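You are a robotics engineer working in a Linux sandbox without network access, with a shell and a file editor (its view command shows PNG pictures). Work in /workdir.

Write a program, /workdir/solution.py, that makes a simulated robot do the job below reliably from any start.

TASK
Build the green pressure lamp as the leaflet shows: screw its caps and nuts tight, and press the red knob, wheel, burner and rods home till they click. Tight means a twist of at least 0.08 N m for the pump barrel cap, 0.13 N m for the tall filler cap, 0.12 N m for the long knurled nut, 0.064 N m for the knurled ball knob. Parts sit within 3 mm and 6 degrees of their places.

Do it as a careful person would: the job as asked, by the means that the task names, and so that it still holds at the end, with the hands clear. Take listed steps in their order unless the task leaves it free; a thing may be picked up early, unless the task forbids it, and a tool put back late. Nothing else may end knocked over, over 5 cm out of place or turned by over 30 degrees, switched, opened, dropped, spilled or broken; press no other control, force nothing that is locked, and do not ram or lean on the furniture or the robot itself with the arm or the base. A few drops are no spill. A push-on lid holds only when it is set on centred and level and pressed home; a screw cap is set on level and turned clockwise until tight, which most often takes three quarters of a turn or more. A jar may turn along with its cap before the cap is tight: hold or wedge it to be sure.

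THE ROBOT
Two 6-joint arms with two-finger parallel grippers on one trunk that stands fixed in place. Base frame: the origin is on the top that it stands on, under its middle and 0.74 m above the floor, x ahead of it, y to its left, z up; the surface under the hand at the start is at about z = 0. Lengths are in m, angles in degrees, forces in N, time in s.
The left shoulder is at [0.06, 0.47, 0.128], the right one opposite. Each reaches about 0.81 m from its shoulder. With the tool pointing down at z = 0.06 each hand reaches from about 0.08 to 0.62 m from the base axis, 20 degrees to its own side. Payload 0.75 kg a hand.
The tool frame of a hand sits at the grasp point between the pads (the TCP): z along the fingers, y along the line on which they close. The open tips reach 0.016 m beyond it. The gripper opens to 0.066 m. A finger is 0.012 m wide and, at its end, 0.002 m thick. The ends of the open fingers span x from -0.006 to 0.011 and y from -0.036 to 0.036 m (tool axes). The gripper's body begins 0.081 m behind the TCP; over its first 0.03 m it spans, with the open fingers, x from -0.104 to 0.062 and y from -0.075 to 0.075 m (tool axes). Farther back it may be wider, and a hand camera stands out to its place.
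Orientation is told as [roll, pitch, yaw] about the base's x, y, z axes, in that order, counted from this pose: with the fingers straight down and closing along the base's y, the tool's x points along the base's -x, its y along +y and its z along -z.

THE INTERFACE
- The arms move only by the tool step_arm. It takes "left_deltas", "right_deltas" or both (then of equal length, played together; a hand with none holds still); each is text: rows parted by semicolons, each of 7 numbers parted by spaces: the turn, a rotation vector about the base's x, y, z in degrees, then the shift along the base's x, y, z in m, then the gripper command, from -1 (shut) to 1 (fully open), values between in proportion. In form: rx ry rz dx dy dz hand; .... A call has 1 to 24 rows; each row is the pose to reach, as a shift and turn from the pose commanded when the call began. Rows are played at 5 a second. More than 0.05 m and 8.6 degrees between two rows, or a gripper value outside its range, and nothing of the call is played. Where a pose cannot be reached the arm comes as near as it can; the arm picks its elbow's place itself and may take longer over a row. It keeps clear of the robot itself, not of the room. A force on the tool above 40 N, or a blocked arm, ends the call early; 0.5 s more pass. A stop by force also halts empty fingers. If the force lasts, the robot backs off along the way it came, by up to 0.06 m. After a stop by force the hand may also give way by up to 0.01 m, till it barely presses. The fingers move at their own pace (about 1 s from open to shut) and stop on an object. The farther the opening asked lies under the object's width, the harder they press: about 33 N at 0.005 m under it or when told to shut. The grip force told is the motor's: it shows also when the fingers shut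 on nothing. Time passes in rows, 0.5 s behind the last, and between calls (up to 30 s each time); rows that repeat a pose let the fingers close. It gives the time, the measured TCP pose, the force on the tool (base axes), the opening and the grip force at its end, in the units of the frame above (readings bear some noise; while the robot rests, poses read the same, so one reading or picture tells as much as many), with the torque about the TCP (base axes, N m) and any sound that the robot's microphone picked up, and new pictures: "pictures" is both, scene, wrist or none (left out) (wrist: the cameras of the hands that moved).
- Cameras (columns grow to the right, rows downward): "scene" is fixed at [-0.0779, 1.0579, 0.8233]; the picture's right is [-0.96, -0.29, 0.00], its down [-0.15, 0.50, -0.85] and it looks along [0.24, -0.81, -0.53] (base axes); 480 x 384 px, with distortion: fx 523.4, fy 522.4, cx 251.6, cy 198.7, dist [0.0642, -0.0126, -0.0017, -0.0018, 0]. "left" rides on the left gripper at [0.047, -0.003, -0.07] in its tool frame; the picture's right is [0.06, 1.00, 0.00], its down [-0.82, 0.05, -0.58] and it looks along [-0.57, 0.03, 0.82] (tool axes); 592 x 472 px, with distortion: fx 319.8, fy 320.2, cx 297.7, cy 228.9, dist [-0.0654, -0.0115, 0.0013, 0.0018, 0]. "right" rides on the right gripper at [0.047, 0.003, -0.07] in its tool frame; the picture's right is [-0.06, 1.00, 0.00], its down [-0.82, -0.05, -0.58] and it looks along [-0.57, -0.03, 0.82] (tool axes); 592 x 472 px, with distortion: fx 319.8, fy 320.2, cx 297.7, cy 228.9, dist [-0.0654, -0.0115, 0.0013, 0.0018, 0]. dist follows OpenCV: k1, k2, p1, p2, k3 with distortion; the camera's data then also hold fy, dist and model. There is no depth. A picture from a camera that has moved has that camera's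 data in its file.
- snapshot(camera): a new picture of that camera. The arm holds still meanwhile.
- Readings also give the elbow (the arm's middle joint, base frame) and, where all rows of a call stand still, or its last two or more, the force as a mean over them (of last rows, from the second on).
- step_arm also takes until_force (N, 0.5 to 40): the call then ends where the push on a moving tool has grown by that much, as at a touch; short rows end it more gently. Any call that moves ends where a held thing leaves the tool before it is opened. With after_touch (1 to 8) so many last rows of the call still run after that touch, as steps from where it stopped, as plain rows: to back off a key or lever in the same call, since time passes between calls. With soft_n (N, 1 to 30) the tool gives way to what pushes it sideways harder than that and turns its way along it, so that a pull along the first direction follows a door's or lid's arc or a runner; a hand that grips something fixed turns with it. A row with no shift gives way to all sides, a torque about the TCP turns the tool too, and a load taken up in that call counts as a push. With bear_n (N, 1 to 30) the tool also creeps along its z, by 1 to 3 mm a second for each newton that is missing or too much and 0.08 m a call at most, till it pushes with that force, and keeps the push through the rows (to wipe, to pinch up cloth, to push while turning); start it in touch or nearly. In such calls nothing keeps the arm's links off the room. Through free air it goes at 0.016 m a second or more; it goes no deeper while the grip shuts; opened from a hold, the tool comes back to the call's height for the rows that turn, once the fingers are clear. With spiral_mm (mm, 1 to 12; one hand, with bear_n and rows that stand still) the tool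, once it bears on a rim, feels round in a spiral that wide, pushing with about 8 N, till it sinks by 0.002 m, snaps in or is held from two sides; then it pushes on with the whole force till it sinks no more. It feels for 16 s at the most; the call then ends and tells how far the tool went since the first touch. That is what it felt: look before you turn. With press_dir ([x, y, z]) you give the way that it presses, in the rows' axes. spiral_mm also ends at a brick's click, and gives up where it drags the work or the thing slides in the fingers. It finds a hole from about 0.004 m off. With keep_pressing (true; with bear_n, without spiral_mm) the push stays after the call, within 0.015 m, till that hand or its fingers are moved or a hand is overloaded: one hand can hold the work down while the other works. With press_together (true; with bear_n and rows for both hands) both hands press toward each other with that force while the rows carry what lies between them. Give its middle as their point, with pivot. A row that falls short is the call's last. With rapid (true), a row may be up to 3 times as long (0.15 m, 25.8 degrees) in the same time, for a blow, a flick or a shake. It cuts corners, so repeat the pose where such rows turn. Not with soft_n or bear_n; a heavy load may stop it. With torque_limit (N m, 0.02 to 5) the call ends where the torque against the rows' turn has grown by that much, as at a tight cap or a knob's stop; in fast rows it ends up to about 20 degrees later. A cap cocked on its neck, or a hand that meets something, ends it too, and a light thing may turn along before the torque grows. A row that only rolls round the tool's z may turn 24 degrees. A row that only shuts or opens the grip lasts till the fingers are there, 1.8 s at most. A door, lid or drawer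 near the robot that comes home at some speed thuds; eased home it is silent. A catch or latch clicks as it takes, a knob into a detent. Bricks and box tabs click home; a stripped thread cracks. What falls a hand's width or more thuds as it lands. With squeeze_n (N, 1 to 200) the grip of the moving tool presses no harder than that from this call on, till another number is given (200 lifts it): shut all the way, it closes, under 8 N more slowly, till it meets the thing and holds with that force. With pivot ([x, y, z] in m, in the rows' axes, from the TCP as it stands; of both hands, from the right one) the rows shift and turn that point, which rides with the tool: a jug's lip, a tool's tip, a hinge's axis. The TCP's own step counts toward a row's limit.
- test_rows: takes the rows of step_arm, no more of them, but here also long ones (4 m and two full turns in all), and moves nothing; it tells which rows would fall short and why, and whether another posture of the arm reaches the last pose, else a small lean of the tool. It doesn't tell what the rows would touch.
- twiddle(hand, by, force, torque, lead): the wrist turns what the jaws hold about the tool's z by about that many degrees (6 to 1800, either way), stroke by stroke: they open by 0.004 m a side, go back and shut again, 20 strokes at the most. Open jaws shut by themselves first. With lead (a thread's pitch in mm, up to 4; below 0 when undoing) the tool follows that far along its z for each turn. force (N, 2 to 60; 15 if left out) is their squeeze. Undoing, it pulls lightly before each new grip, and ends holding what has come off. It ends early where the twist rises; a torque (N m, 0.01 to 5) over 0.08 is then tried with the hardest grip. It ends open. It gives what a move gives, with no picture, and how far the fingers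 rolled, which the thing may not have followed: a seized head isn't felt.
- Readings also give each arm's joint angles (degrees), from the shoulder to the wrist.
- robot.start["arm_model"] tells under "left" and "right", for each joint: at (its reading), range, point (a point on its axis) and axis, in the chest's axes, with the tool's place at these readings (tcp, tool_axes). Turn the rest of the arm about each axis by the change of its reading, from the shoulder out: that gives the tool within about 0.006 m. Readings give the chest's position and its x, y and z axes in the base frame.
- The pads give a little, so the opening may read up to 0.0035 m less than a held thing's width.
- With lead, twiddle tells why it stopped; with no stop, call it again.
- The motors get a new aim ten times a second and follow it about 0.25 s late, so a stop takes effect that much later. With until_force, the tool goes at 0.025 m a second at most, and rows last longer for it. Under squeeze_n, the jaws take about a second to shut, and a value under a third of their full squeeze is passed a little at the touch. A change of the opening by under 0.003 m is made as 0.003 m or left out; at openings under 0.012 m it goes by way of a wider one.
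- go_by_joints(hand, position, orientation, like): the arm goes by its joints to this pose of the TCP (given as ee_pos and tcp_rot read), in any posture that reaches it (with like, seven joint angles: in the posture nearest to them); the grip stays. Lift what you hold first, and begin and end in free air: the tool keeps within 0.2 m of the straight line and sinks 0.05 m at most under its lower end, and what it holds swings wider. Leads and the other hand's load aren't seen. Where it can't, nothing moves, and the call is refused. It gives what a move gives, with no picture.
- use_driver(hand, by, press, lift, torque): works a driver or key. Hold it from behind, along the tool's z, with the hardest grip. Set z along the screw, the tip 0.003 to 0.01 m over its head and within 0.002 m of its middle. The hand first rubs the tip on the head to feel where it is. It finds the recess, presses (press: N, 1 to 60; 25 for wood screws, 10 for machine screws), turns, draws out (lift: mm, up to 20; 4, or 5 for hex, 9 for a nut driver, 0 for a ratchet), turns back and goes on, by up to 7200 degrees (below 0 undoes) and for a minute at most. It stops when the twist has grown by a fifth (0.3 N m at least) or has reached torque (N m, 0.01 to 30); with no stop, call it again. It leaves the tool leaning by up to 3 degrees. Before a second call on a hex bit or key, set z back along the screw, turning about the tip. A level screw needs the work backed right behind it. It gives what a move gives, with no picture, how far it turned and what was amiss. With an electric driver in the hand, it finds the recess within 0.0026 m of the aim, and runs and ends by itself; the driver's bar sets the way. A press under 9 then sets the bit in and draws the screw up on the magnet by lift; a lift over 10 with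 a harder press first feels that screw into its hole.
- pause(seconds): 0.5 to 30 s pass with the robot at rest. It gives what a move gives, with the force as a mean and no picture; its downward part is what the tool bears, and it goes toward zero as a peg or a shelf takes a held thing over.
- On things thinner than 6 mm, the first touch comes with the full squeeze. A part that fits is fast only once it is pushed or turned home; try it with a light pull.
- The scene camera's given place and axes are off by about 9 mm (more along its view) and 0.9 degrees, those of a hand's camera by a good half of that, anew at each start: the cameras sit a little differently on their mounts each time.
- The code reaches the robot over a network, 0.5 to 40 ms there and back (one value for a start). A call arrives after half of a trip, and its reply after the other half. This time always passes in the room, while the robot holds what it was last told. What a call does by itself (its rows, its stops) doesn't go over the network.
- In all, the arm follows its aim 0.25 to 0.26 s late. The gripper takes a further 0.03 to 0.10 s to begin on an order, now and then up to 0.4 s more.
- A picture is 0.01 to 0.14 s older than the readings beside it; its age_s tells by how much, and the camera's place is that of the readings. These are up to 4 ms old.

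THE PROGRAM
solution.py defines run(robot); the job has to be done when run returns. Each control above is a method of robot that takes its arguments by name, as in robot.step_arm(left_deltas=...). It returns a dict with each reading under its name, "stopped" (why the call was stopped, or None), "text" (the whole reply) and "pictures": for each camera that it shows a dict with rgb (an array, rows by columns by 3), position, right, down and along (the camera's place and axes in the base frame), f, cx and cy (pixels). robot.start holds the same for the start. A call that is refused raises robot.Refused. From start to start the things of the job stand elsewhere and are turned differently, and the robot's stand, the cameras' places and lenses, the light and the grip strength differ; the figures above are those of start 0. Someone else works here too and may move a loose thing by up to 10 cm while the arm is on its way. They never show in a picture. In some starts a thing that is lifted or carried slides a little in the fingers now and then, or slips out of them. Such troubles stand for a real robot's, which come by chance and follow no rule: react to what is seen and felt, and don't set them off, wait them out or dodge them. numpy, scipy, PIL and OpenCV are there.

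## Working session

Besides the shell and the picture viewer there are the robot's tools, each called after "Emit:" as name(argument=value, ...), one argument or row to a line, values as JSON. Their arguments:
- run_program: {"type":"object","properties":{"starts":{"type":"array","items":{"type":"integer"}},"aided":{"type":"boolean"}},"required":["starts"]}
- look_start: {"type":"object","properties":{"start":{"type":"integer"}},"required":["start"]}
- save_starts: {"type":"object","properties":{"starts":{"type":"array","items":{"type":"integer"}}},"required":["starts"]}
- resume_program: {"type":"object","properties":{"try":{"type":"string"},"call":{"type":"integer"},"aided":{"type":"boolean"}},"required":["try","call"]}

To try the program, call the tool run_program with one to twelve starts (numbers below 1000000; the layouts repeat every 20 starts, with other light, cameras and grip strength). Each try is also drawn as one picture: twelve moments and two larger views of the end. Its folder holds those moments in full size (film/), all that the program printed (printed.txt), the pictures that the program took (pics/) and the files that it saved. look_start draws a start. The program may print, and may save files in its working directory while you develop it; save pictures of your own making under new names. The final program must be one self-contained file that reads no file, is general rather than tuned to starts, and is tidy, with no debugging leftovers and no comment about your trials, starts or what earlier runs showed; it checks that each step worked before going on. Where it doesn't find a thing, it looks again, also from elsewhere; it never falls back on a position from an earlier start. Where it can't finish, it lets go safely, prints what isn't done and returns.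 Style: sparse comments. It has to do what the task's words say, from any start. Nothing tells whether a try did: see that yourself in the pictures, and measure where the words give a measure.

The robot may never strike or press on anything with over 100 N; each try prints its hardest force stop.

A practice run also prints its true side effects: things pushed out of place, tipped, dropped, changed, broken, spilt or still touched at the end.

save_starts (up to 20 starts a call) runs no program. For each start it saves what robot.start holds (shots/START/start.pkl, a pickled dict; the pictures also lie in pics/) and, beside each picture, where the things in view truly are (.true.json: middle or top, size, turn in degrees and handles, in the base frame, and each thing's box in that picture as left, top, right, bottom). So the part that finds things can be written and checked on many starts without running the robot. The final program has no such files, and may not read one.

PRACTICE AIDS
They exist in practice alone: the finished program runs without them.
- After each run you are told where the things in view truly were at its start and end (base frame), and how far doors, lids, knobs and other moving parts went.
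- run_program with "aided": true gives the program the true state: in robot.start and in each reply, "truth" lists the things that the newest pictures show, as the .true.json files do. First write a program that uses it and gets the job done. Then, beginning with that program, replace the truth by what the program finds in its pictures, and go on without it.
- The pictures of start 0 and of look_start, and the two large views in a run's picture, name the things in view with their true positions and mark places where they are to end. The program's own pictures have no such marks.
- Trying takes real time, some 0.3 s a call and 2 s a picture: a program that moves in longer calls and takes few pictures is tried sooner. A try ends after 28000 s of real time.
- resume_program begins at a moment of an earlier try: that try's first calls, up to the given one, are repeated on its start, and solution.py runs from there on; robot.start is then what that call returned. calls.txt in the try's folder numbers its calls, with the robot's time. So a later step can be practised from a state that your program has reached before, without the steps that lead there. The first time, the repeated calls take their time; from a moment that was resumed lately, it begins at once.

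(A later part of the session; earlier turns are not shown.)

```bash
cd /workdir/dev; cat p2_models.py p3_view.py p4_arm.py
```

```text
# ---------------------------------------------------------------- the kit
# The board's frame: z = 0 on the table, the tank's seat at x = y = 0. A part's frame sits at its foot.

BOARD_TOP = 12.0
BOSSES = [(sx * $bo_d, sy * $bo_d) for sx, sy in ((1, -1), (-1, -1), (1, 1), (-1, 1))]
ROD_RACK = [(4, 385), (-29, 340), (-62, 385), (-95, 340)]
BURNER_RACK, STRAINER_RACK, PEG = (-5, -170), (-10, -375), (-85, -130)


def tube(outer, inner, top, x, y):
    return Lathe(BRASS, [(outer, 56), (outer, top), (inner, top, HOLE), (0, top)], (x, y, 0))


def can(stuff, radius, height, hole=0.0):
    return [Lathe(stuff, [(0, 0), (radius, 0), (radius, height), *[(hole, height, HOLE)] * (hole > 0), (0, height)])]


def bore(stuff, radius, height, x, y):
    return Lathe(stuff, [(radius, height), (radius, 0)], (x, y, 0))


SHAPES = {
    'board': [box(WOOD, $bx, 0, 11.5, BOARD_TOP, $bl, $bw),
              *holder(*BURNER_RACK, $bb_r), *holder(-10, -255, $gb_r), *holder(-10, -315, $pb_r),
              *holder(*STRAINER_RACK, $sb_r), *[shape for at in ROD_RACK for shape in holder(*at, $rb_r)],
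              Lathe(BLOCK, [($peg_r, 12), ($peg_r, $peg_z), (0, $peg_z)], (*PEG, 0)),
              *[box(BLOCK, *$cl_d * heading(a * DEG)[:2], 12, $cl_z, $cl_w, $cl_l, a) for a in (0, $cl_a, -$cl_a)],
              *[box(BLOCK, x, y + side * 0.205 * length, 12, 22, length, $rail_w)
                for x, y, length in ((110, 330, 127), (110, 175, 119), (-55, 262, 60)) for side in (-1, 1)]],
    'tank': [Lathe(GREEN, [($tR, 0), ($tR, $tz1), ($tR2, $tz2), ($tR3, $tz3), ($sR, $tz4), ($sR, $sz), (0, $sz)]),
             tube($ct_R, $ct_r, $ct_z, 0, 0), tube($st_R, $st_r, $st_z, -27, 0),
             tube($fn_R, $fn_r, $fn_z, 0, 58), tube($pn_R, $pn_r, $pn_z, 0, -58),
             Lathe(BRASS, [($v_R, 56), ($v_R, $v_z), ($v_r, $v_z, STEEL), ($v_r, $v_z2), (0, $v_z2)], (-58, 0, 0))],
    'plunger': [Lathe(ANY, [(0, 0), ($pg_R, 0), ($pg_R, $pg_c), ($pg_r, $pg_c, STEEL), ($pg_r, $pg_z0, BRASS),
                            ($pg_F, $pg_z0), ($pg_F, $pg_z1), ($pg_r, $pg_z1, STEEL), ($pg_r, $pg_h), (0, $pg_h)])],
    'pump cap': can(BRASS, $pc_R, $pc_h, $pc_r),
    'knob': can(RED, $rk_R, $rk_h),
    'strainer': [Lathe(BRASS, [(0, 0), ($sn_b, 0), ($sn_b, $sn_z), ($sn_R, $sn_z), ($sn_R, $sn_h),
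                               ($sn_r, $sn_h, ANY), (0, $sn_h)])],
    'wheel': can(DARK, $wh_R, $wh_h),
    'filler cap': can(BRASS, $fc_R, $fc_h),
    'collar': [Lathe(ANY, [($co_r, 0), ($co_R, 0), ($co_R, $co_h, STEEL), ($co_r, $co_h, ANY), ($co_r, 0)])],
    'plate': [Lathe(MATT, [($pl_c, 0), ($pl_R, 0), ($pl_R, $pl_t), ($pl_Ro, $pl_t), ($pl_Ro, $pl_h), ($pl_Ri, $pl_h),
                            ($pl_Ri, $pl_t), ($pl_c, $pl_t), ($pl_c, 0)], holes=[(-27, 0, $pl_s)]),
              bore(MATT, $pl_s, $pl_t, -27, 0),
              *[Lathe(MATT, [($bo_R, $pl_t), ($bo_R, $bo_h), ($bo_r, $bo_h, ANY), (0, $bo_h)], (*at, 0))
                for at in BOSSES]],
    'baffle': [Lathe(BRASS, [($bf_Ri, 0), ($bf_R, 0), ($bf_R, $bf_t), ($bf_Ro, $bf_z2), ($bf_Ro, $bf_h),
                             ($bf_Ri, $bf_h), ($bf_Ri, 0)], holes=[(-27, 0, $bf_s)]),
               bore(BRASS, $bf_s, $bf_z3, -27, 0)],
    'generator': [Lathe(BRASS, [(0, 0), ($ge_r, 0), ($ge_r, $ge_z0), ($ge_R, $ge_z0), ($ge_R, $ge_z1), ($ge_r, $ge_z1),
                                ($ge_r, $ge_z2), ($ge_t, $ge_h), (0, $ge_h)])],
    'nut': [Lathe(BRASS, [(0, 0, HOLE), ($nu_b, 0, BRASS), ($nu_R, 0), ($nu_R, $nu_h), ($nu_r, $nu_h, HOLE), (0, $nu_h)])],
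    'burner': [Lathe(BRASS, [(0, 0), ($bu_r0, 0), ($bu_r0, $bu_z0), ($bu_R, $bu_z0), ($bu_R, $bu_z1), ($bu_r, $bu_z1),
                             ($bu_r, $bu_zb + 2)]),
               Lathe(STEEL, [($bu_sr, $bu_zt - 2), ($bu_sr, $bu_h), (0, $bu_h)]),
               box(BRASS, $bu_x, 0, $bu_zb, $bu_zt, $bu_l, $bu_w),
               Lathe(BRASS, [(0, -$bu_ce), ($bu_cr, -$bu_ce), ($bu_cr, $bu_ce), (0, $bu_ce)], (0, 0, $bu_cz), Y),
               Lathe(BRASS, [(0, $bu_sz), ($bu_sR, $bu_sz), ($bu_sR, $bu_zb + 1)], (-27, 0, 0)),
               *[Lathe(WHITE, [(0, $bu_m0), (5, $bu_m1), ($bu_m2, $bu_m3), ($bu_mr, 56), ($bu_m4, 69), ($bu_m5, 75),
                               ($bu_cr, $bu_m6, BRASS), ($bu_cr, $bu_cz)], (0, side * $bu_cy, 0)) for side in (-1, 1)]],
    'rod': [Lathe(STEEL, [(0, 0), ($ro_r, 0), ($ro_r, $ro_z0), ($ro_R, $ro_z0), ($ro_R, $ro_z1), ($ro_r2, $ro_z1),
                          ($ro_r2, $ro_z2), ($ro_t, $ro_h), (0, $ro_h)])],
    'globe': [Lathe(GLASS, [($gl_r, 0), ($gl_R, 0), ($gl_R, $gl_h), ($gl_r, $gl_h), ($gl_r, 0)])],
    'ring': [Lathe(MATT, [($rg_Ri, 0), ($rg_R, 0), ($rg_R, $rg_t), ($rg_Ro, $rg_t), ($rg_Ro, $rg_h), ($rg_Ri, $rg_h),
                           ($rg_Ri, 0)], holes=[(*at, $rg_r) for at in BOSSES]),
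             *[bore(MATT, $rg_r, $rg_t, *at) for at in BOSSES]],
    'hood': [Lathe(GREEN, [(0, 0), ($hd_f, 0), ($hd_f, $hd_z0), ($hd_R, $hd_z0), ($hd_R, $hd_z1), ($hd_r1, $hd_z2), ($hd_r1, $hd_z3),
                           ($hd_r2, $hd_z3), ($hd_r2, $hd_z4), ($hd_r3, $hd_h), ($hd_r, $hd_h, HOLE), (0, $hd_h)])],
    'ball': [Lathe(BRASS, [(0, 0), ($ba_b, 0), ($ba_R0, 4), ($ba_R, 11), ($ba_R2, 17.5), ($ba_r, $ba_h), (0, $ba_h)])],
}
PARTS = ('plunger', 'pump cap', 'knob', 'strainer', 'wheel', 'filler cap', 'collar', 'plate', 'baffle', 'generator',
         'nut', 'burner', 'rod 1', 'rod 2', 'rod 3', 'rod 4', 'globe', 'ring', 'hood', 'ball')
LARGE = ('collar', 'plate', 'baffle', 'burner', 'globe', 'ring', 'hood')
HOMES = {'plate': spot(110, 175, 22), 'ring': spot(110, 330, 22), 'baffle': spot(-55, 262, 22),
         'generator': spot(-10, -255, 16), 'plunger': spot(-10, -315, 12), 'strainer': spot(*STRAINER_RACK, 14),
         'burner': spot(*BURNER_RACK, 15), **{f'rod {k + 1}': spot(*at, 12) for k, at in enumerate(ROD_RACK)}}
ZONES = {'collar': ((-140, 110), (30, 220)), 'globe': ((60, -240), (180, -20)), 'hood': ((60, -400), (180, -280)),
         'burner': ((-70, -215), (40, -105)),
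         **dict.fromkeys(('pump cap', 'knob', 'strainer', 'wheel', 'filler cap', 'nut', 'ball'), ((-235, -410), (120, 20)))}


def finger(side):
    """One finger in the tool's axes, as if shut: its blade, and the shoulder and carriage behind that."""
    blade = [($f_xf, $f_y0, $f_z), ($f_xb, $f_y0, $f_z), ($f_xf, $f_t, $f_z), ($f_xb, $f_t, $f_z),
             ($f_xf2, $f_yb, -40), ($f_xf2, $f_yo, -40), ($f_xb2, $f_yb, -40), ($f_xb2, $f_yo, -40)]
    shoulder = itertools.product((-24, $f_sx), (7, $f_sy), ($f_sz, -82))
    return [Hull(FINGER, np.array(blade) * [1, side, 1]), Hull(FINGER, np.array(list(shoulder)) * [1, side, 1])]


FINGERS = {side: finger(side) for side in (-1, 1)}
HAND = [box(BODY, 0, 0, -112, -80, 50, 152), box(BODY, -64, 0, -150, -80, 82, 50),
        box(BODY, 44, 0, -98, -66, 38, 26), box(BODY, 0, 0, -235, -112, 66, 66)]
FOREARM = [box(BODY, 0, 0, -30, 320, 56, 70)]

# ---------------------------------------------------------------- pictures

class Thing:
    """A rigid body. Its pose is kept in the frame of what carries it: the board, a part or a hand."""

    def __init__(self, name, shapes, local=None, parent=None):
        self.name, self.shapes, self.parent, self.slot = name, shapes, parent, None
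        self.local, self.firm = np.eye(4) if local is None else local, True
        self.middles = np.array([s.middle for s in shapes])
        self.sizes = np.array([s.size for s in shapes])
        self.cloud = np.vstack([s.cloud(5 * MM) for s in shapes])
        self.middle = (self.cloud.min(0) + self.cloud.max(0)) / 2 * Z
        self.outline = self.cloud[np.unique(np.round(self.cloud / (9 * MM)), axis=0, return_index=True)[1]]

    @property
    def T(self):
        return self.local if self.parent is None else self.parent.T @ self.local

    def at(self, T):
        """A copy that stands free at the pose T."""
        twin = copy.copy(self)
        twin.local, twin.parent, twin.slot = T, None, None
        return twin

    def state(self):
        return self.local

    def correct(self, state, d):
        self.local = nudge(state, d)

    def sway(self, n):
        """How the thing moves in the board's frame as the filter's n numbers change."""
        A = np.zeros((6, n)) if self.parent is None else self.parent.sway(n)
        if self.slot is not None:
            A[:, self.slot] = carry(np.eye(4) if self.parent is None else self.parent.T) @ lever(self.local[:3, 3])
        return A


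def cast(things, eye, rays, through=(GLASS,)):
    """Distance, stuff and owner of what each ray meets first."""
    depth, stuff, owner = np.full(len(rays), np.inf), np.full(len(rays), GREY), np.full(len(rays), -1)
    for i, thing in enumerate(things):
        T = thing.T
        o, d = apply(inv(T), eye), rays @ T[:3, :3]
        to = thing.middles - o
        along = to @ d.T
        near = ((to * to).sum(1) - thing.sizes ** 2)[:, None] < along * np.maximum(along, 0)
        for shape, mask in zip(thing.shapes, near):
            k = np.flatnonzero(mask)
            if len(k) and shape.stuff[0] not in through:
                t, m = shape.hit(o, d[k])
                front = t < depth[k]
                depth[k[front]], stuff[k[front]], owner[k[front]] = t[front], m[front], i
    return depth, stuff, owner


def ramp(value, no, yes):
    return np.clip((value - no) * (2 / (yes - no)) - 1, -1, 1)


def evidence(stuff, tone):
    """From -1 to 1, how well tones (light, red and blue, against those of the board) suit the stuff."""
    light, red, blue = np.moveaxis(tone, -1, 0)
    if stuff == GREEN:
        return ramp(red, -0.25, -0.42)
    if stuff == BRASS:
        shine = np.minimum.reduce([ramp(light, 0, 0.2), ramp(red, -0.03, -0.09), ramp(blue + 1.2 * red, 0.1, -0.15)])
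        return np.minimum(np.maximum(ramp(blue, -0.1, -0.27), shine), ramp(red, -0.75, -0.5))
    if stuff == RED:
        return ramp(red, 0.3, 0.55)
    if stuff in (DARK, FINGER):
        return np.minimum.reduce([ramp(light, -0.45, -0.75), ramp(blue, 0.03, 0.18), ramp(np.abs(red), 0.5, 0.35)])
    if stuff == WHITE:
        return np.minimum(ramp(light, -0.3, 0), ramp(blue, 0.1, 0.27))
    if stuff == MATT:
        return np.minimum(ramp(light, -1.1, -0.8), ramp(blue, 0.08, 0.24))
    if stuff == HOLE:
        return ramp(light, -0.7, -1.3)
    return np.zeros_like(light)


class View:
    """One picture. Points in it are given in ideal pixels: undistorted, from the optical axis."""

    def __init__(self, picture, T, wood):
        self.T = T
        self.f, self.fy = picture['f'], picture.get('fy', picture['f'])
        self.centre = picture['cx'], picture['cy']
        self.dist = np.array(picture.get('dist', np.zeros(5)), float).tolist()
        self.rgb = cv2.GaussianBlur(np.asarray(picture['rgb'], np.float32), (0, 0), 0.6)
        self.wood = np.zeros(3, np.float32)
        tones = self.tones(self.rgb[::4, ::4]).reshape(-1, 3)
        tones = tones[(np.abs(tones - wood) < (0.5, 0.12, 0.13)).all(1)]
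        self.wood = np.float32(wood) if len(tones) < 500 else np.median(tones, 0)

    def tones(self, rgb):
        return np.log(rgb + 6) @ np.float32([[1 / 3, 1, 0], [1 / 3, -1, -1], [1 / 3, 0, 1]]) - self.wood

    def pixels(self, uv):
        x, y = (np.asarray(uv[..., k] / self.f, np.float32).clip(-1.3, 1.3) for k in (0, 1))
        k1, k2, p1, p2, k3 = self.dist
        s = x * x + y * y
        radial = 1 + s * (k1 + s * (k2 + s * k3))
        return (self.centre[0] + self.f * (x * radial + 2 * p1 * x * y + p2 * (s + 2 * x * x)),
                self.centre[1] + self.fy * (y * radial + 2 * p2 * x * y + p1 * (s + 2 * y * y)))

    def sample(self, image, uv):
        return cv2.remap(image, *self.pixels(uv), cv2.INTER_LINEAR, borderMode=cv2.BORDER_REPLICATE)

    def within(self, uv, margin=4):
        u, v = self.pixels(uv)
        h, w = self.rgb.shape[:2]
        return (u > margin) & (u < w - 1 - margin) & (v > margin) & (v < h - 1 - margin)

    def project(self, P):
        c = (P - self.T[:3, 3]) @ self.T[:3, :3]
        return self.f * c[..., :2] / np.maximum(c[..., 2:], 1e-4)

    def rays(self, uv):
        return unit(np.c_[uv, np.full(len(uv), self.f)]) @ self.T[:3, :3].T

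    def slopes(self, P):
        """How the pixels of the points change as the points move: (n, 2, 3)."""
        c = (P - self.T[:3, 3]) @ self.T[:3, :3]
        J = np.zeros((len(P), 2, 3))
        J[:, 0, 0] = J[:, 1, 1] = 1
        J[:, :, 2] = -c[:, :2] / c[:, 2:]
        return self.f / c[:, 2, None, None] * J @ self.T[:3, :3].T


class Edges:
    """The points of the things' edges that a view should show, with the stuff on their two sides."""

    def __init__(self, view, things, scene, step=5.0, whole=False):
        eye = view.T[:3, 3]
        P, ways, owner, kind = [np.zeros((0, 3))], [np.zeros((0, 3))], [[]], [[]]
        self.source = []
        for i, thing in enumerate(things):
            T = thing.T
            local, to = apply(inv(T), eye), apply(T, thing.middles) - eye
            far = norm(to, axis=1)
            for shape, d, ahead in zip(thing.shapes, far, to @ view.T[:3, 2]):
                if whole or ahead + shape.size > 0.6 * (d - shape.size):
                    tags, way = shape.edges(local, step * max(d, 0.06) / view.f)
                    self.source.append((thing, shape, tags))
                    P.append(apply(T, shape.points(tags)))
                    ways.append(way @ T[:3, :3].T)
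                    owner.append(np.full(len(tags), i))
                    kind.append(np.full(len(tags), shape.stuff[0]))
        P, ways, owner, kind = np.vstack(P), np.vstack(ways), np.concatenate(owner), np.concatenate(kind)
        k = np.flatnonzero((whole | view.within(view.project(P))) & ((P - eye) @ view.T[:3, 2] > 0.02))
        k = k[cast(scene, eye, unit(P[k] - eye))[0] > norm(P[k] - eye, axis=1) - 0.8 * MM]
        uv, tangent = view.project(P[k]), unit(np.einsum('nij,nj->ni', view.slopes(P[k]), ways[k]))
        normal = tangent[:, ::-1] * [1, -1]
        depth, stuff, _ = (v.reshape(2, -1) for v in cast(scene, eye, view.rays(np.r_[uv - 1.6 * normal, uv + 1.6 * normal])))
        keep = ((stuff == FINGER).any(0) == (kind[k] == FINGER)) & ~np.isin(stuff, (FINGER, DARK, BODY)).all(0)
        self.index = k[keep]
        self.P, self.owner = P[self.index], owner[self.index].astype(int)
        self.uv, self.normal, self.stuff = uv[keep], normal[keep], stuff[:, keep]
        self.push = np.einsum('ni,nij->nj', self.normal, view.slopes(self.P))


OPPONENT = np.array([[0.33, 0.34, 0.33], [1.1, -1.1, 0], [0.5, 0.5, -1.0]], np.float32)


def crossings(view, edges, reach, count=3):
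    """Offsets along the normals at which the picture has edges, and how well each suits."""
    s = np.arange(-reach - 2, reach + 3.0)
    rgb = view.sample(view.rgb, edges.uv[:, None] + s[:, None] * edges.normal[:, None])
    line, tones = rgb @ OPPONENT.T, view.tones(rgb)
    step = norm(line[:, 2:] - line[:, :-2], axis=2)
    a, b, c = step[:, :-2], step[:, 1:-1], step[:, 2:]
    contrast = b / (line[:, :-4, 0] + line[:, 4:, 0] + 80)
    merit = ((b >= a) & (b > c)) * contrast ** 2 / (contrast ** 2 + 0.06 ** 2)
    for stuff in set(edges.stuff.ravel()) & {GREEN, BRASS, RED, DARK, FINGER, MATT}:
        for own, other, near, far in ((0, 1, np.s_[:-4], np.s_[4:]), (1, 0, np.s_[4:], np.s_[:-4])):
            k = np.flatnonzero(edges.stuff[own] == stuff)
            suits = evidence(stuff, tones[k])
            alone = np.isin(edges.stuff[other, k], (GREY, WOOD))[:, None]
            merit[k] *= (1 + 0.75 * np.minimum(suits[:, near], 0)) * (1 - 0.5 * alone * np.maximum(suits[:, far], 0))
    offset = s[2:-2] + 0.5 * (a - c) / np.minimum(a - 2 * b + c, -1e-6)
    best = np.argsort(-merit * (1 - 0.5 * np.abs(s[2:-2]) / reach), 1)[:, :count]
    merit = np.take_along_axis(merit, best, 1)
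    return np.where(merit > 0, np.take_along_axis(offset, best, 1), 0), merit


# ---------------------------------------------------------------- arms (in axes at the shoulder)

UPPER, KINK, FORE, TOOL = np.hypot(0.0595, 0.3), np.arctan2(0.0595, 0.3), 0.3, 0.1998
LIMITS = np.array([(-74, -45, 28, -140, 20, -166), (74, 66, 168, 140, 121, 166)]) * DEG
OPEN = 0.066


def spins(axis, a):
    K = np.cross(np.eye(3), axis)
    return np.eye(3) + np.sin(a)[..., None, None] * K + (1 - np.cos(a))[..., None, None] * (K @ K)


def frames(t, R):
    T = np.zeros(np.broadcast_shapes(t.shape[:-1], R.shape[:-2]) + (4, 4))
    T[..., :3, :3], T[..., :3, 3], T[..., 3, 3] = R, t, 1
    return T


def chain(Q):
    """The tool's poses at the joint angles Q, with the joints' points and axes."""
    R, p, points, axes = np.eye(3), np.zeros(Q.shape[:-1] + (3,)), [], []
    links = [(0, 0, 0), (0.0595, 0, 0.3), (0, 0, FORE), (0, 0, 0), (0, 0, 0), (0, 0, TOOL)]
    for j, (axis, link) in enumerate(zip((Z, Y, Y, Z, Y, Z), links)):
        R = R @ spins(axis, Q[..., j])
        points.append(p)
        axes.append(R @ axis)
        p = p + R @ link
    return frames(p, R), np.stack(points, -2), np.stack(axes, -2)


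def jacobian(q):
    T, points, axes = chain(q)
    return T, np.c_[np.cross(axes, T[:3, 3] - points), axes].T


def angles(T):
    """The joint angles for tool poses, elbow up and wrist bent down; NaN out of reach."""
    w = T[..., :3, 3] - TOOL * T[..., :3, 2]
    far, slope = norm(w, axis=-1), np.arctan2(np.hypot(w[..., 0], w[..., 1]), w[..., 2])
    with np.errstate(invalid='ignore'):
        upper = slope - np.arccos((UPPER ** 2 + far ** 2 - FORE ** 2) / (2 * UPPER * far)) - KINK
        fore = slope + np.arccos((FORE ** 2 + far ** 2 - UPPER ** 2) / (2 * FORE * far))
    waist = np.arctan2(w[..., 1], w[..., 0])
    M = spins(Y, -fore) @ spins(Z, -waist) @ T[..., :3, :3]
    return np.stack([waist, upper, fore - upper, np.arctan2(M[..., 1, 2], M[..., 0, 2]),
                     np.arccos(M[..., 2, 2].clip(-1, 1)), np.arctan2(M[..., 2, 1], -M[..., 2, 0])], -1)


def loads(Q):
    """The lever of the hand's weight about each joint."""
    T, points, axes = chain(Q)
    return -np.cross(axes, (T[..., :3, 3] - 0.11 * T[..., :3, 2])[..., None, :] - points)[..., 2]


def read_pose(position, rpy):
    return frame(position, Rotation.from_euler('xyz', rpy, degrees=True).as_matrix() @ np.diag([-1.0, 1, -1]))


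class Arm:
    """One arm: its readings, what has been learnt of their errors, and its commands."""

    BASE, ZERO, SAG, MOUNT, DRIFT = (slice(k, k + 6) for k in range(0, 30, 6))
    WANDER = spread(0.35, 0.1)
    UNKNOWN = block_diag(spread([6, 3, 2], 0.4), np.diag([0.1, 0.8, 0.8, 3, 3, 3.5]) ** 2 * DEG ** 2,
                         np.diag([0.01, 0.6, 1.2, 2, 2, 0.01]) ** 2 * DEG ** 2, spread([6, 6, 9], 0.6), WANDER)

    def __init__(self, world, side, start):
        self.world, self.side, self.slot = world, side, None
        self.shoulder = np.array(start['arm_model'][side]['point'][1]) + np.round(start['chest position'], 3)
        self.signs = np.array([-1, 1, 1, -1, 1, -1]) if side == 'left' else np.ones(6)
        self.errors, self.wood = np.zeros(30), (4.78, 0.235, -0.415)
        self.q = self.other = None
        self.hand, self.held, self.sure = 1.0, None, False
        self.slack = np.zeros(6)
        self.friction = np.array([(0, 0, 0.14, 0), (0, -2.7, 0.3, 1.8), (-0.35, 0, 0.5, 0),
                                  (0, -3, 0.13, 0), (-0.1, 0, 0.22, 0), (0, 0, 0.2, 0)]) * DEG
        self.doubt = np.array([np.diag([0.1, 0.3, 0.08, 0.3]), np.diag([0.3, 1, 0.3, 0.7]), np.diag([0.4, 0.5, 0.2, 0.3]),
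                               *[np.diag([0.1, 1, 0.08, 0.3])] * 3]) ** 2 * DEG ** 2
        self.fingers = [Thing('finger', FINGERS[k], parent=self) for k in (-1, 1)]
        self.body, self.forearm = Thing('hand', HAND, parent=self), Thing('forearm', FOREARM)
        self.read(start)
        self.command = chain(self.q + self.lag(self.q)[0])[0]
        camera = start['pictures'][side]
        self.mount = inv(read_pose(start[side + '_ee_pos'], start[side + '_tcp_rot'])) @ frame(
            camera['position'], np.array([camera['right'], camera['down'], camera['along']]).T)
        self.mount[:3, :3] = rot(rotvec(self.mount[:3, :3]))

    def read(self, reply):
        q = np.array(reply[self.side + '_joint angles'])[[0, 1, 3, 4, 5, 6]] * self.signs * DEG
        self.reading = shifted(read_pose(reply[self.side + '_ee_pos'], reply[self.side + '_tcp_rot']), -self.shoulder)
        T, J = jacobian(q)
        weight = np.r_[np.full(3, 1 / (0.07 * MM)), np.full(3, 1 / (0.04 * DEG))]
        J, e = J * weight[:, None], gap(self.reading, T) * weight
        q = q + np.linalg.solve(J.T @ J + np.eye(6) / (0.04 * DEG) ** 2, J.T @ e)
        self.travel = 0 if self.q is None else norm(q - self.q)
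        self.q, self.opening = q, reply[self.side + '_opening']
        self.force, self.moment = (np.array(reply[self.side + key]) for key in ('_force', '_moment'))
        for thing, k in zip(self.fingers, (-1, 1)):
            thing.local = frame(k * Y * self.opening / 2)
        self.correct(self.errors, 0)

    def state(self):
        return self.errors

    def correct(self, state, d):
        self.errors = e = state + d
        self.base = nudge(frame(self.shoulder), e[self.BASE])
        self.load = loads(self.q)
        T, self.J = jacobian(self.q + e[self.ZERO] + e[self.SAG] * self.load)
        self.T = nudge(self.base @ T, e[self.DRIFT])

    def sway(self, n):
        A, L = np.zeros((6, n)), lever(self.T[:3, 3])
        J = L @ np.kron(np.eye(2), self.base[:3, :3]) @ self.J
        A[:, self.slot] = np.c_[lever(self.base[:3, 3]), J, J * self.load, np.zeros((6, 6)), L]
        return A

    def camera(self):
        return self.T @ nudge(self.mount, self.errors[self.MOUNT])

    def camera_sway(self, n):
        A = self.sway(n)
        A[:, self.slot][:, self.MOUNT] = carry(self.T) @ lever(self.mount[:3, 3])
        return A

    def posed(self, Q):
        """The tool's true poses and the joints' points at the readings Q."""
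        T, points, _ = chain(Q + self.errors[self.ZERO] + self.errors[self.SAG] * loads(Q))
        return self.base @ T, apply(self.base, points)

    def bulk(self, q, opening):
        """The fingers, hand and forearm at a posture, as things that hide others."""
        T, joints = self.posed(q)
        fingers = [thing.at(T @ frame(k * Y * opening / 2)) for thing, k in zip(self.fingers, (-1, 1))]
        return [*fingers, self.body.at(T), self.forearm.at(frame(joints[2], swing(Z, unit(joints[3] - joints[2]))))]

    def solve(self, T):
        """The readings at which the tool truly has the poses T."""
        drift = self.errors[self.DRIFT]
        Q = angles(inv(self.base) @ frames(T[..., :3, 3] - drift[:3], rot(-drift[3:]) @ T[..., :3, :3]))
        Q = Q - self.errors[self.ZERO]
        return Q - self.errors[self.SAG] * loads(Q - self.errors[self.SAG] * loads(Q))

    def lag(self, Q):
        """How far the joints hang behind their command, and how far friction holds them either way."""
        g = loads(Q)
        a, b, c, d = self.friction.T
        return a + b * g, np.maximum(c + d * np.abs(g), 0.05 * DEG)

    def learn(self, ways):
        lead = np.nan_to_num(angles(self.command) - self.q)
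        for j in np.flatnonzero(ways):
            h = np.array([1, self.load[j], ways[j], ways[j] * abs(self.load[j])])
            gain = self.doubt[j] @ h / (h @ self.doubt[j] @ h + (0.25 * DEG) ** 2)
            self.friction[j] += gain * np.clip(lead[j] - h @ self.friction[j], -0.7 * DEG, 0.7 * DEG)
            self.doubt[j] -= np.outer(gain, h @ self.doubt[j])

    def send(self, poses, **options):
        """Commands the poses, one a row or more. Returns whether the arm was let through."""
        poses = self.split(poses)
        for k in range(0, len(poses), 24):
            steps = [gap(T, self.command) for T in poses[k:k + 24]]
            rows = ['%.3f %.3f %.3f %.5f %.5f %.5f %.4f' % (*d[3:] / DEG, *d[:3], self.hand) for d in steps]
            reply = self.world.call('step_arm', **{self.side + '_deltas': '; '.join(rows)}, **options)
            self.command = poses[k:k + 24][-1]
            if reply['stopped'] or 'out of reach' in reply['text']:
                self.command, self.sure, self.slack = self.reading, False, np.zeros(6)
                return False
        return True

    def grip(self, opening, **options):
        self.hand = 2 * np.clip(opening / OPEN, 0, 1) - 1
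        self.send([self.command], **options)

    def follow(self, Q, stride=30 * MM, learn=False, pace=6.5 * DEG, **options):
        """Follows a joint path that begins where the arm is, leading each joint by its lag."""
        T = chain(Q)[0]
        turn = np.arccos(np.clip((np.einsum('nij,nij->n', T[1:, :3, :3], T[:-1, :3, :3]) - 1) / 2, -1, 1))
        cost = np.maximum(norm(np.diff(T[:, :3, 3], axis=0), axis=1) / stride, turn / pace)
        cost = np.r_[0, np.cumsum(np.maximum(cost, np.abs(np.diff(Q, axis=0)).max(1) / (9 * DEG)))]
        n = max(1, int(np.ceil(cost[-1])))
        marks = np.linspace(0, cost[-1], n + 1)
        if n > 2:
            marks = np.r_[0, marks[1] / 3, marks[1:-1], marks[-1] - marks[1] / 3, marks[-1]]
        Q = np.array([np.interp(marks, cost, column) for column in Q.T]).T
        middle, play = self.lag(Q)
        slack, stuck, run, aims = self.slack.copy(), Q[0].copy(), np.zeros(6), []
        bias = np.nan_to_num(angles(self.command) - self.q - middle[0] - slack * play[0])
        for k in range(1, len(Q)):
            moved = np.abs(Q[k] - stuck) > 0.04 * DEG
            way = np.where(moved, np.sign(Q[k] - stuck), slack)
            run = np.where(way == slack, run, 0) + (Q[k] - stuck) * moved
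            slack, stuck = way, np.where(moved, Q[k], stuck)
            aims.append(Q[k] + middle[k] + slack * play[k] + bias * np.exp(-(norm(Q[k] - Q[0]) / 0.25) ** 2))
        if not self.send(chain(np.array(aims))[0], **options):
            return False
        self.slack = slack
        if learn and self.sure and norm(Q[-1] - Q[0]) > 0.25:
            self.learn(np.where(np.abs(run) > 1.5 * DEG, slack, 0))
        return True

    def split(self, poses):
        """Puts in rows wherever a step would be too long."""
        out, last = [], self.command
        for T in poses:
            d = gap(T, last)
            n = int(max(norm(d[:3]) / 0.049, norm(d[3:]) / (8.5 * DEG))) + 1
            out += [nudge(last, d * (k + 1) / n) for k in range(n)]
            last = T
        return out

    def anchor(self):
        """Makes the commanded pose known, by giving one outright."""
        q = self.q + self.lag(self.q)[0]
        T = shifted(chain(q)[0], self.shoulder)
        rpy = Rotation.from_matrix(T[:3, :3] @ np.diag([-1.0, 1, -1])).as_euler('xyz', degrees=True)
        try:
            self.world.call('go_by_joints', hand=self.side, position=T[:3, 3].tolist(), orientation=rpy.tolist(),
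                            like=np.insert(q * self.signs / DEG, 2, 0).tolist())
        except self.world.robot.Refused:
            return
        self.command, self.slack, self.sure = chain(q)[0], np.zeros(6), True
```

```bash
cd /workdir/dev; cat p5_world.py p6_find.py
```

```text
# ---------------------------------------------------------------- the filter

RANDOM = np.random.default_rng(1)


def explore(J, offsets, merit, S, reach):
    """The pose change that best matches the edges, by rounds of ever finer random trials."""
    k = RANDOM.permutation(len(J))[:260]
    J, s, inverse = J[k], np.arange(-reach - 4, reach + 5), np.linalg.inv(S)
    trials = RANDOM.normal(size=(150 * reach, len(S))) @ np.linalg.cholesky(S).T
    trials[0] = 0
    for width in np.geomspace(max(reach / 7, 1.5), 1.0, 3 + reach // 8):
        table = (merit[k, None] * np.exp(-0.5 * ((s[:, None] - offsets[k, None]) / width) ** 2)).max(2)
        table[:, [0, -1]] = table.mean(1, keepdims=True) / 2
        table = np.log(1 + table / (table.mean(1, keepdims=True) + 0.1))
        at = np.clip(trials @ J.T + reach + 4.5, 0, len(s) - 1).astype(int)
        score = table[np.arange(len(k)), at].sum(1) * min(0.5, 50 / len(k))
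        score -= 0.5 * (trials @ inverse * trials).sum(1)
        best = trials[np.argsort(-score)[:40]]
        scatter = np.linalg.cholesky(np.linalg.inv(4 * inverse + J.T @ J / len(k) / (0.6 * width) ** 2))
        trials = np.r_[best, np.repeat(best, 20, 0) + RANDOM.normal(size=(800, len(S))) @ scatter.T]
    return best[0]


def match(J, offsets, merit, S, z0, d):
    """Draws the change d to the nearest edges; z0 is how far the prior's middle lies behind."""
    for sigma in np.geomspace(1.4, 0.6, 7):
        w = merit * np.exp(-0.5 * ((offsets - (J @ d)[:, None]) / sigma) ** 2)
        w = w / (w.sum(1, keepdims=True) + 0.15)
        H = (J.T * w.sum(1)) @ J / (2 * sigma) ** 2
        pull = np.linalg.solve(np.eye(len(S)) + H @ S, J.T @ (w * offsets).sum(1) / (2 * sigma) ** 2 + H @ z0)
        d = S @ pull - z0
    return d, pull, H, w.sum(1)


class World:
    """Both arms' errors and all parts' poses, in one Kalman filter that is fed with edges."""

    def __init__(self, robot):
        self.robot, self.members, self.P, self.sounds = robot, [], np.zeros((0, 0)), []
        self.troubles, self.last_seen = (Trouble, robot.Refused, np.linalg.LinAlgError), {}
        self.arms = [Arm(self, side, robot.start) for side in ('left', 'right')]
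        self.left, self.right = self.arms
        self.left.other, self.right.other = self.right, self.left
        for arm in self.arms:
            arm.correct(arm.errors, np.r_[-0.335, 0.055, np.zeros(28)])
            self.enrol(arm, arm.UNKNOWN)
        self.loosen(50, 1.5)
        self.board = Thing('board', SHAPES['board'])
        self.kit = {name: Thing(name, SHAPES[name.rstrip(' 1234')]) for name in ('tank', *PARTS)}
        self.things = {'board': self.board}

    def call(self, control, **arguments):
        reply = self.listen(getattr(self.robot, control)(**arguments))
        for arm in self.arms:
            arm.read(reply)
            keep, k = np.exp(-arm.travel / 0.6), np.arange(len(self.P))[arm.slot][arm.DRIFT]
            self.P[k] *= keep
            self.P[:, k] *= keep
            self.P[np.ix_(k, k)] += (1 - keep ** 2) * arm.WANDER
            arm.correct(np.r_[arm.errors[:-6], keep * arm.errors[-6:]], 0)
        return reply

    def listen(self, reply):
        self.sounds += [line for line in reply['text'].splitlines() if line.startswith('heard')]
        return reply

    def clicked(self):
        return any(word in sound for sound in self.sounds for word in ('snap', 'click'))

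    def enrol(self, member, cov):
        member.slot = slice(len(self.P), len(self.P) + len(cov))
        self.members.append(member)
        self.P = block_diag(self.P, cov)

    def loosen(self, shift, turn):
        """Allows for the board having slid."""
        A = np.zeros((len(self.P), 6))
        for arm in self.arms:
            A[arm.slot][arm.BASE] = lever(-arm.base[:3, 3])
        self.P += A @ spread([shift, shift, 0], [0, 0, turn]) @ A.T

    def put(self, name, local, cov, parent=None):
        """Enters a part afresh."""
        thing = self.things[name] = self.kit[name]
        if thing.slot is None:
            self.enrol(thing, cov)
        thing.local, thing.parent = local, parent
        self.P[thing.slot], self.P[:, thing.slot] = 0, 0
        self.P[thing.slot, thing.slot] = cov
        return thing

    def lose(self, thing):
        self.last_seen[thing.name] = self.things.pop(thing.name).T

    def blur(self, thing, cov):
        self.P[thing.slot, thing.slot] += cov

    def jostle(self, shift):
        """Allows for the tank having turned and slid between its cleats, and the board with it."""
        self.blur(self.things['tank'], spread([shift, shift, 0], [0, 0, shift]))
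        self.loosen(0.3 * shift, 0.05 * shift)

    def save(self):
        return self.P.copy(), [member.state() for member in self.members]

    def load(self, saved):
        self.P = saved[0].copy()
        for member, state in zip(self.members, saved[1]):
            member.correct(state, np.zeros(len(self.P))[member.slot])

    def scene(self, eye):
        return [*self.things.values(), *self.left.fingers, *self.right.fingers, *eye.other.bulk(eye.other.q, 0)[2:]]

    def snap(self, arm):
        reply = self.listen(self.robot.snapshot(camera=arm.side))
        arm.view = view = View(reply['pictures'][arm.side], arm.camera(), arm.wood)
        view.arm, view.placed, arm.wood = arm, True, view.wood
        return view

    def register(self, view, things=None, need=0.43):
        """Fits the picture to what stands firm, with growing allowance for errors."""
        things = things or [t for t in self.things.values() if t.firm]
        before = self.save()
        for doubt in (0, 0.1, 0.2, 0.4, 0.4, 0.7):
            self.P[view.arm.slot, view.arm.slot] += doubt ** 2 * view.arm.UNKNOWN
            self.loosen(20 * doubt, 2 * doubt)
            self.jostle(10 * doubt)
            bar = need + 0.1 * doubt if doubt else 0.85 * need
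            if self.fit([view], things, bar) > bar:
                return True
            self.load(before)
        return False

    def fit(self, views, things, need=0.0, floor=spread(0.1, 0.1)):
        """Fits the things' edges to the pictures. Returns the share that matched; under need, nothing changes."""
        n, before = len(self.P), self.save()
        dx, share = np.zeros(n), 0.0
        for turn in range(4):
            blocks, A, seen = [], [], []
            for view in views:
                view.T, eye = view.arm.camera(), view.arm.camera_sway(n)
                edges = Edges(view, things, self.scene(view.arm), 6.0 if len(things) > 2 else 4.0)
                seen += [(view, edges)] * (len(edges.P) > 0)
                for i in np.unique(edges.owner):
                    P, g = edges.P[edges.owner == i], edges.push[edges.owner == i]
                    blocks.append(np.c_[g, np.cross(P - P.mean(0), g)])
                    A.append(lever(-P.mean(0)) @ (things[i].sway(n) - eye))
            if sum(len(block) for block in blocks) < 12:
                share = 0.0
                break
            J, A = block_diag(*blocks), np.vstack(A)
            S, z0 = A @ self.P @ A.T + np.kron(np.eye(len(blocks)), floor), A @ dx
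            if turn == 0:
                doubt = np.percentile(np.sqrt(((J @ S) * J).sum(1)), 90)
            reach = int(np.clip(2.5 * doubt + 2.5, 3, 45))
            offsets, merit = (np.vstack(v) for v in zip(*[crossings(*pair, reach, 3 if reach < 10 else 6) for pair in seen]))
            d = np.zeros(len(S))
            if doubt > 1.3:
                near = np.linalg.inv(np.linalg.inv(S) + (turn > 0) * J.T @ J / len(J) / (0.5 * doubt) ** 2)
                d = explore(J, offsets, merit, near, reach)
            d, pull, H, hits = match(J, offsets, merit, S, z0, d)
            dx, share = self.P @ A.T @ pull, hits.mean()
            for member, state in zip(self.members, before[1]):
                member.correct(state, dx[member.slot])
            doubt = min(doubt, np.percentile(np.abs(J @ d), 90)) / 4
            if doubt < 0.5:
                break
        if share <= need:
            self.load(before)
        else:
            K = self.P @ A.T
            self.P = self.P - K @ np.linalg.solve(np.eye(len(S)) + H @ S, H @ K.T)
            self.P = (self.P + self.P.T) / 2
        for view in views:
            view.T, other = view.arm.camera(), view.arm.other
            view.hands = view.arm.bulk(view.arm.q, view.arm.opening)[:2] + other.bulk(other.q, other.opening)
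        self.count = [len(edges.P) for _, edges in seen]  #D
        return share


# ---------------------------------------------------------------- finding things

class Chart:
    """A picture made ready for searching: undistorted maps of edges by direction, of colours and of what is hidden."""

    HALF = np.array([330, 264])
    COARSE = 4

    def __init__(self, view, known):
        self.view = view
        grid = np.stack(np.meshgrid(*[np.arange(-h, h, dtype=np.float32) for h in self.HALF]), -1)
        rgb = view.sample(view.rgb, grid)
        coarse = grid[2::self.COARSE, 2::self.COARSE]
        depth, stuff, _ = (v.reshape(coarse.shape[:2]) for v in cast(known + view.hands, view.T[:3, 3], view.rays(coarse.reshape(-1, 2))))
        blind = cv2.dilate((np.isin(stuff, (FINGER, BODY)) | ~view.within(coarse)).astype(np.uint8), np.ones((3, 3)))
        self.depth = np.pad(np.where(blind, 0, depth)[1:-1, 1:-1], 1)
        tones = rgb @ OPPONENT.T
        gx, gy = (cv2.Sobel(tones, -1, *d) / 4 for d in ((1, 0), (0, 1)))
        xx, xy, yy = (gx * gx).sum(2), (gx * gy).sum(2), (gy * gy).sum(2)
        power = (xx + yy) / (2 * cv2.blur(tones[..., 0], (5, 5)) + 80) ** 2
        strength, angle = power / (power + 0.06 ** 2), np.arctan2(2 * xy, xx - yy)
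        self.edges = []
        for a in np.arange(8) * np.pi / 4:
            edge = cv2.dilate(strength * np.maximum(np.cos(angle - np.float32(a)), 0) ** 2, np.ones((3, 3)))
            self.edges.append((100 * (cv2.blur(edge, (3, 3)) - 0.5 * cv2.blur(edge, (21, 21)))).astype(np.int8))
        self.edges = np.array(self.edges)
        tones = view.tones(cv2.blur(rgb, (3, 3)))
        self.colours = np.array([(100 * evidence(stuff, tones)).astype(np.int8) for stuff in range(ANY + 1)])

    def at(self, uv):
        u, v = (np.clip(uv[..., k] + self.HALF[k] + 0.5, 0, 2 * self.HALF[k] - 1).astype(np.int32) for k in (0, 1))
        return v, u

    def tint(self, stuff, P):
        """The evidence for the stuff at the points, 0 where they cannot be seen."""
        v, u = self.at(self.view.project(P))
        seen = self.depth[v // self.COARSE, u // self.COARSE] > norm(P - self.view.T[:3, 3], axis=-1) - 12 * MM
        return self.colours[stuff, v, u] * seen / 100

    def scores(self, thing, shifts, step=6.0, inset=2.5):
        """For each shift of the thing: the sums of edge and of colour evidence, and the number of points seen."""
        view = self.view
        edges = Edges(view, [thing], [thing], step, whole=True)
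        P = edges.P.astype(np.float32) + shifts[:, None].astype(np.float32)
        uv = view.project(P)
        v, u = self.at(uv)
        seen = self.depth[v // self.COARSE, u // self.COARSE] > norm(P - view.T[:3, 3], axis=2) - 12 * MM
        way = np.round(np.arctan2(*edges.normal.T[::-1]) / (np.pi / 8)).astype(int) % 8
        colour = 0
        for side, stuff, other in zip((-inset, inset), edges.stuff, edges.stuff[::-1]):
            there = self.at(uv + side * edges.normal)
            colour = colour + np.where(stuff == GREY, -0.5 * np.maximum(self.colours[(other, *there)], 0),
                                       self.colours[(stuff, *there)])
        return np.array([(self.edges[way, v, u] * seen).sum(1) / 100, (colour * seen).sum(1) / 100, seen.sum(1)])


def square(half, pitch):
    s = np.arange(-half, half + pitch / 2, pitch) * MM
    return np.array([(x, y, 0) for x in s for y in s])


def lock(world, view, half):
    """Finds the tank within half millimetres of where it is thought to be, and the board from there."""
    tank, arm = world.things['tank'], view.arm
    chart, shifts = Chart(view, []), square(half, 4)
    _, colour, seen = chart.scores(tank, shifts, 14.0, 7.0)
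    shift = shifts[np.argmax(colour / (seen + 60))]
    middle = tank.T[:3, 3] + 0.06 * Z
    g = view.slopes((middle + shift)[None])[0]
    H = np.c_[g, np.cross(middle + shift, g)] @ -arm.camera_sway(len(world.P))
    gain = world.P @ H.T @ np.linalg.inv(H @ world.P @ H.T + 7 ** 2 * np.eye(2))
    dx = gain @ g @ shift
    for member in world.members:
        member.correct(member.state(), dx[member.slot])
    world.P = world.P - gain @ H @ world.P


def polish(thing, views, known, S):
    """Fits one part to several pictures; returns the share of its edges that matched, and their number."""
    start, hits = thing.local, np.zeros(0)
    for reach in (9, 4, 3):
        seen = [(view, Edges(view, [thing], [thing, *known, *view.hands], 3.5)) for view in views]
        seen = [(view, edges) for view, edges in seen if len(edges.P)]
        if not seen:
            return 0.0, 0
        centre = apply(thing.T, thing.cloud.mean(0))
        J = np.vstack([np.c_[e.push, np.cross(e.P - centre, e.push)] for _, e in seen])
        offsets, merit = (np.vstack(v) for v in zip(*[crossings(view, e, reach) for view, e in seen]))
        L = lever(centre - thing.T[:3, 3])
        z0 = np.linalg.solve(L, gap(thing.local, start))
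        d, _, _, hits = match(J, offsets, merit, S, z0, explore(J, offsets, merit, S, reach) if reach > 4 else np.zeros(6))
        thing.local = nudge(thing.local, L @ d)
    return hits.mean(), len(hits)


def attitudes(part, fallen):
    """The turns in which a part may stand, or lie."""
    if part.name == 'burner':
        return [rot(Z * yaw) @ rot(Y * 72 * DEG) @ rot(Z * roll * DEG) for yaw in np.arange(40) * 9 * DEG
                for roll in ((150, 180, 210, 0, 45, 90, 270, 315) if fallen else (150, 180, 210))]
    radius, height = np.ptp(part.cloud, axis=0)[1:] / (2, 1)
    n = int(np.clip(height / (0.8 * MM), 24, 60))
    lying = [rot(Z * yaw) @ rot(Y * 90 * DEG) for yaw in np.arange(n) * 2 * np.pi / n]
    if not fallen:
        return lying[:n // 2] if part.name == 'nut' else [np.eye(3)]
    standing = [rot(Z * yaw * DEG) @ R for R in (np.eye(3), rot(X * np.pi))
                for yaw in (range(0, 360, 30) if len(part.shapes) > 1 else (0,))]
    return standing * int(height < 5 * radius) + lying * int(height > 0.85 * radius and part.name != 'hood')


def candidates(part, charts, known, zone, fallen, extra=()):
    """The poses in the zone (two corners) that best explain the pictures, as (share, number, pose)."""
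    low, high = np.array(zone, float) * MM
    counts = np.ceil((high - low) / 0.11).astype(int)
    size, clutter = (high - low) / counts, cKDTree(np.vstack([apply(t.T, t.cloud) for t in known[1:]]))
    grid = np.array(list(itertools.product(*[np.arange(-s / 2, s / 2 + 2 * MM, 3 * MM) for s in size], [0.0])))
    stuff, rough = part.shapes[0].stuff[-2 if part.name == 'hood' else 2], []
    for tile in np.ndindex(*counts):
        centre = np.r_[low + (np.array(tile) + 0.5) * size, 0]
        level, sky = floor(centre + grid), centre + 30 * Z
        top = 30 - cast(known, sky, unit(grid - 30 * Z))[0]
        ground = np.r_[(grid + level[:, None] * Z)[top < 0.06], (grid + top[:, None] * Z)[(top > 0.06) & fallen]]
        for R in attitudes(part, fallen):
            centre[2] = ((part.middle - part.cloud) @ R[2]).max()
            shifts = ground[clutter.query(centre + ground, distance_upper_bound=5 * MM)[0] > 5 * MM]
            if stuff in (BRASS, GREEN, RED, DARK):
                marks = (centre + shifts)[:, None] + min(4 * MM, centre[2] / 3) * np.array([X, -X, Y, -Y])
                shifts = shifts[sum(chart.tint(stuff, marks).mean(1) for chart in charts) > 0.3]
            if len(shifts):
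                thing = part.at(frame(centre - R @ part.middle, R))
                edge, colour, seen = sum(chart.scores(thing, shifts) for chart in charts)
                score = (edge + 0.25 * colour) / (seen + 0.3 * seen.max() + 20)
                for _ in range(3):
                    k = score.argmax()
                    rough.append((score[k], centre + shifts[k], shifted(thing.local, shifts[k])))
                    score[norm(shifts - shifts[k], axis=1) < 15 * MM] = -9
    chosen = []
    for score, place, T in sorted(rough, key=lambda r: -r[0]):
        near = [other for at, other in chosen if norm(place - at) < 10 * MM]
        new = all(T[:3, 2] @ other[:3, 2] < 0.8 for other in near) and len(near) < 1 + 2 * fallen
        if len(chosen) < 5 + 9 * fallen and score > 0 and new:
            chosen.append((place, T))
    loose = spread([3, 3, 2 + 2 * fallen], 10 if part.name == 'burner' else [3 + 3 * fallen, 3 + 3 * fallen, 8])
    ghosts = [part.at(T) for T in (*extra, *[T for _, T in chosen])]
    return [(*polish(ghost, [chart.view for chart in charts], known, loose), ghost.local) for ghost in ghosts]


def enough(name):
    """The share of a part's edges that has to match."""
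    return 0.33 if name == 'burner' else 0.45


def find(world, zones, views, fallen=False, extra=()):
    """Enters the parts that the pictures show in their zones; the best match has first claim to a spot."""
    known, options = list(world.things.values()), []
    charts = [Chart(view, known) for view in views if view.placed]
    for name, zone in zones.items() if charts else ():
        middle = np.r_[np.mean(zone, 0) * MM, 0]
        near = sorted(charts, key=lambda chart: norm(chart.view.T[:3, 3] + 0.2 * chart.view.T[:3, 2] - middle))
        likely = [*extra, HOMES[name]] if name in HOMES else extra
        for share, count, T in candidates(world.kit[name], near[:4 if name in LARGE or fallen else 9], known, zone,
                                          fallen, likely):
            options.append((share * count / (count + 6) - enough(name), name, T))
    say('  find', ' '.join('%s %.2f %s' % (name, merit, pose(T)) for merit, name, T in sorted(options, key=lambda o: -o[0])[:3]))  #D
    for merit, name, T in sorted(options, key=lambda option: -option[0]):
        others = cKDTree(np.vstack([apply(t.T, t.cloud) for t in world.things.values()][1:]))
        crowded = (others.query(apply(T, world.kit[name].outline))[0] < 3 * MM).mean() > (0.5 if fallen else 0.2)
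        if merit > 0 and name not in world.things and not crowded:
            world.put(name, T, spread(1, 3))


def track(views, part, near, far):
    """Fits one part to pictures. It is taken to have moved far only where that explains them clearly better.
    Returns whether it was seen."""
    world, need = views[0].arm.world, enough(part.name)
    before = world.save()
    best, most = before, max(need - 0.15, 0.26)
    for cov, handicap in ((near, 0.0), (0.2 * far, 0.08), (far, 0.13)):
        world.load(before)
        world.blur(part, cov)
        share = world.fit(views, [part]) - handicap
        if share > most:
            best, most = world.save(), share
        if most > need + 0.15:
            break
    world.load(best)
    return best is not before
```

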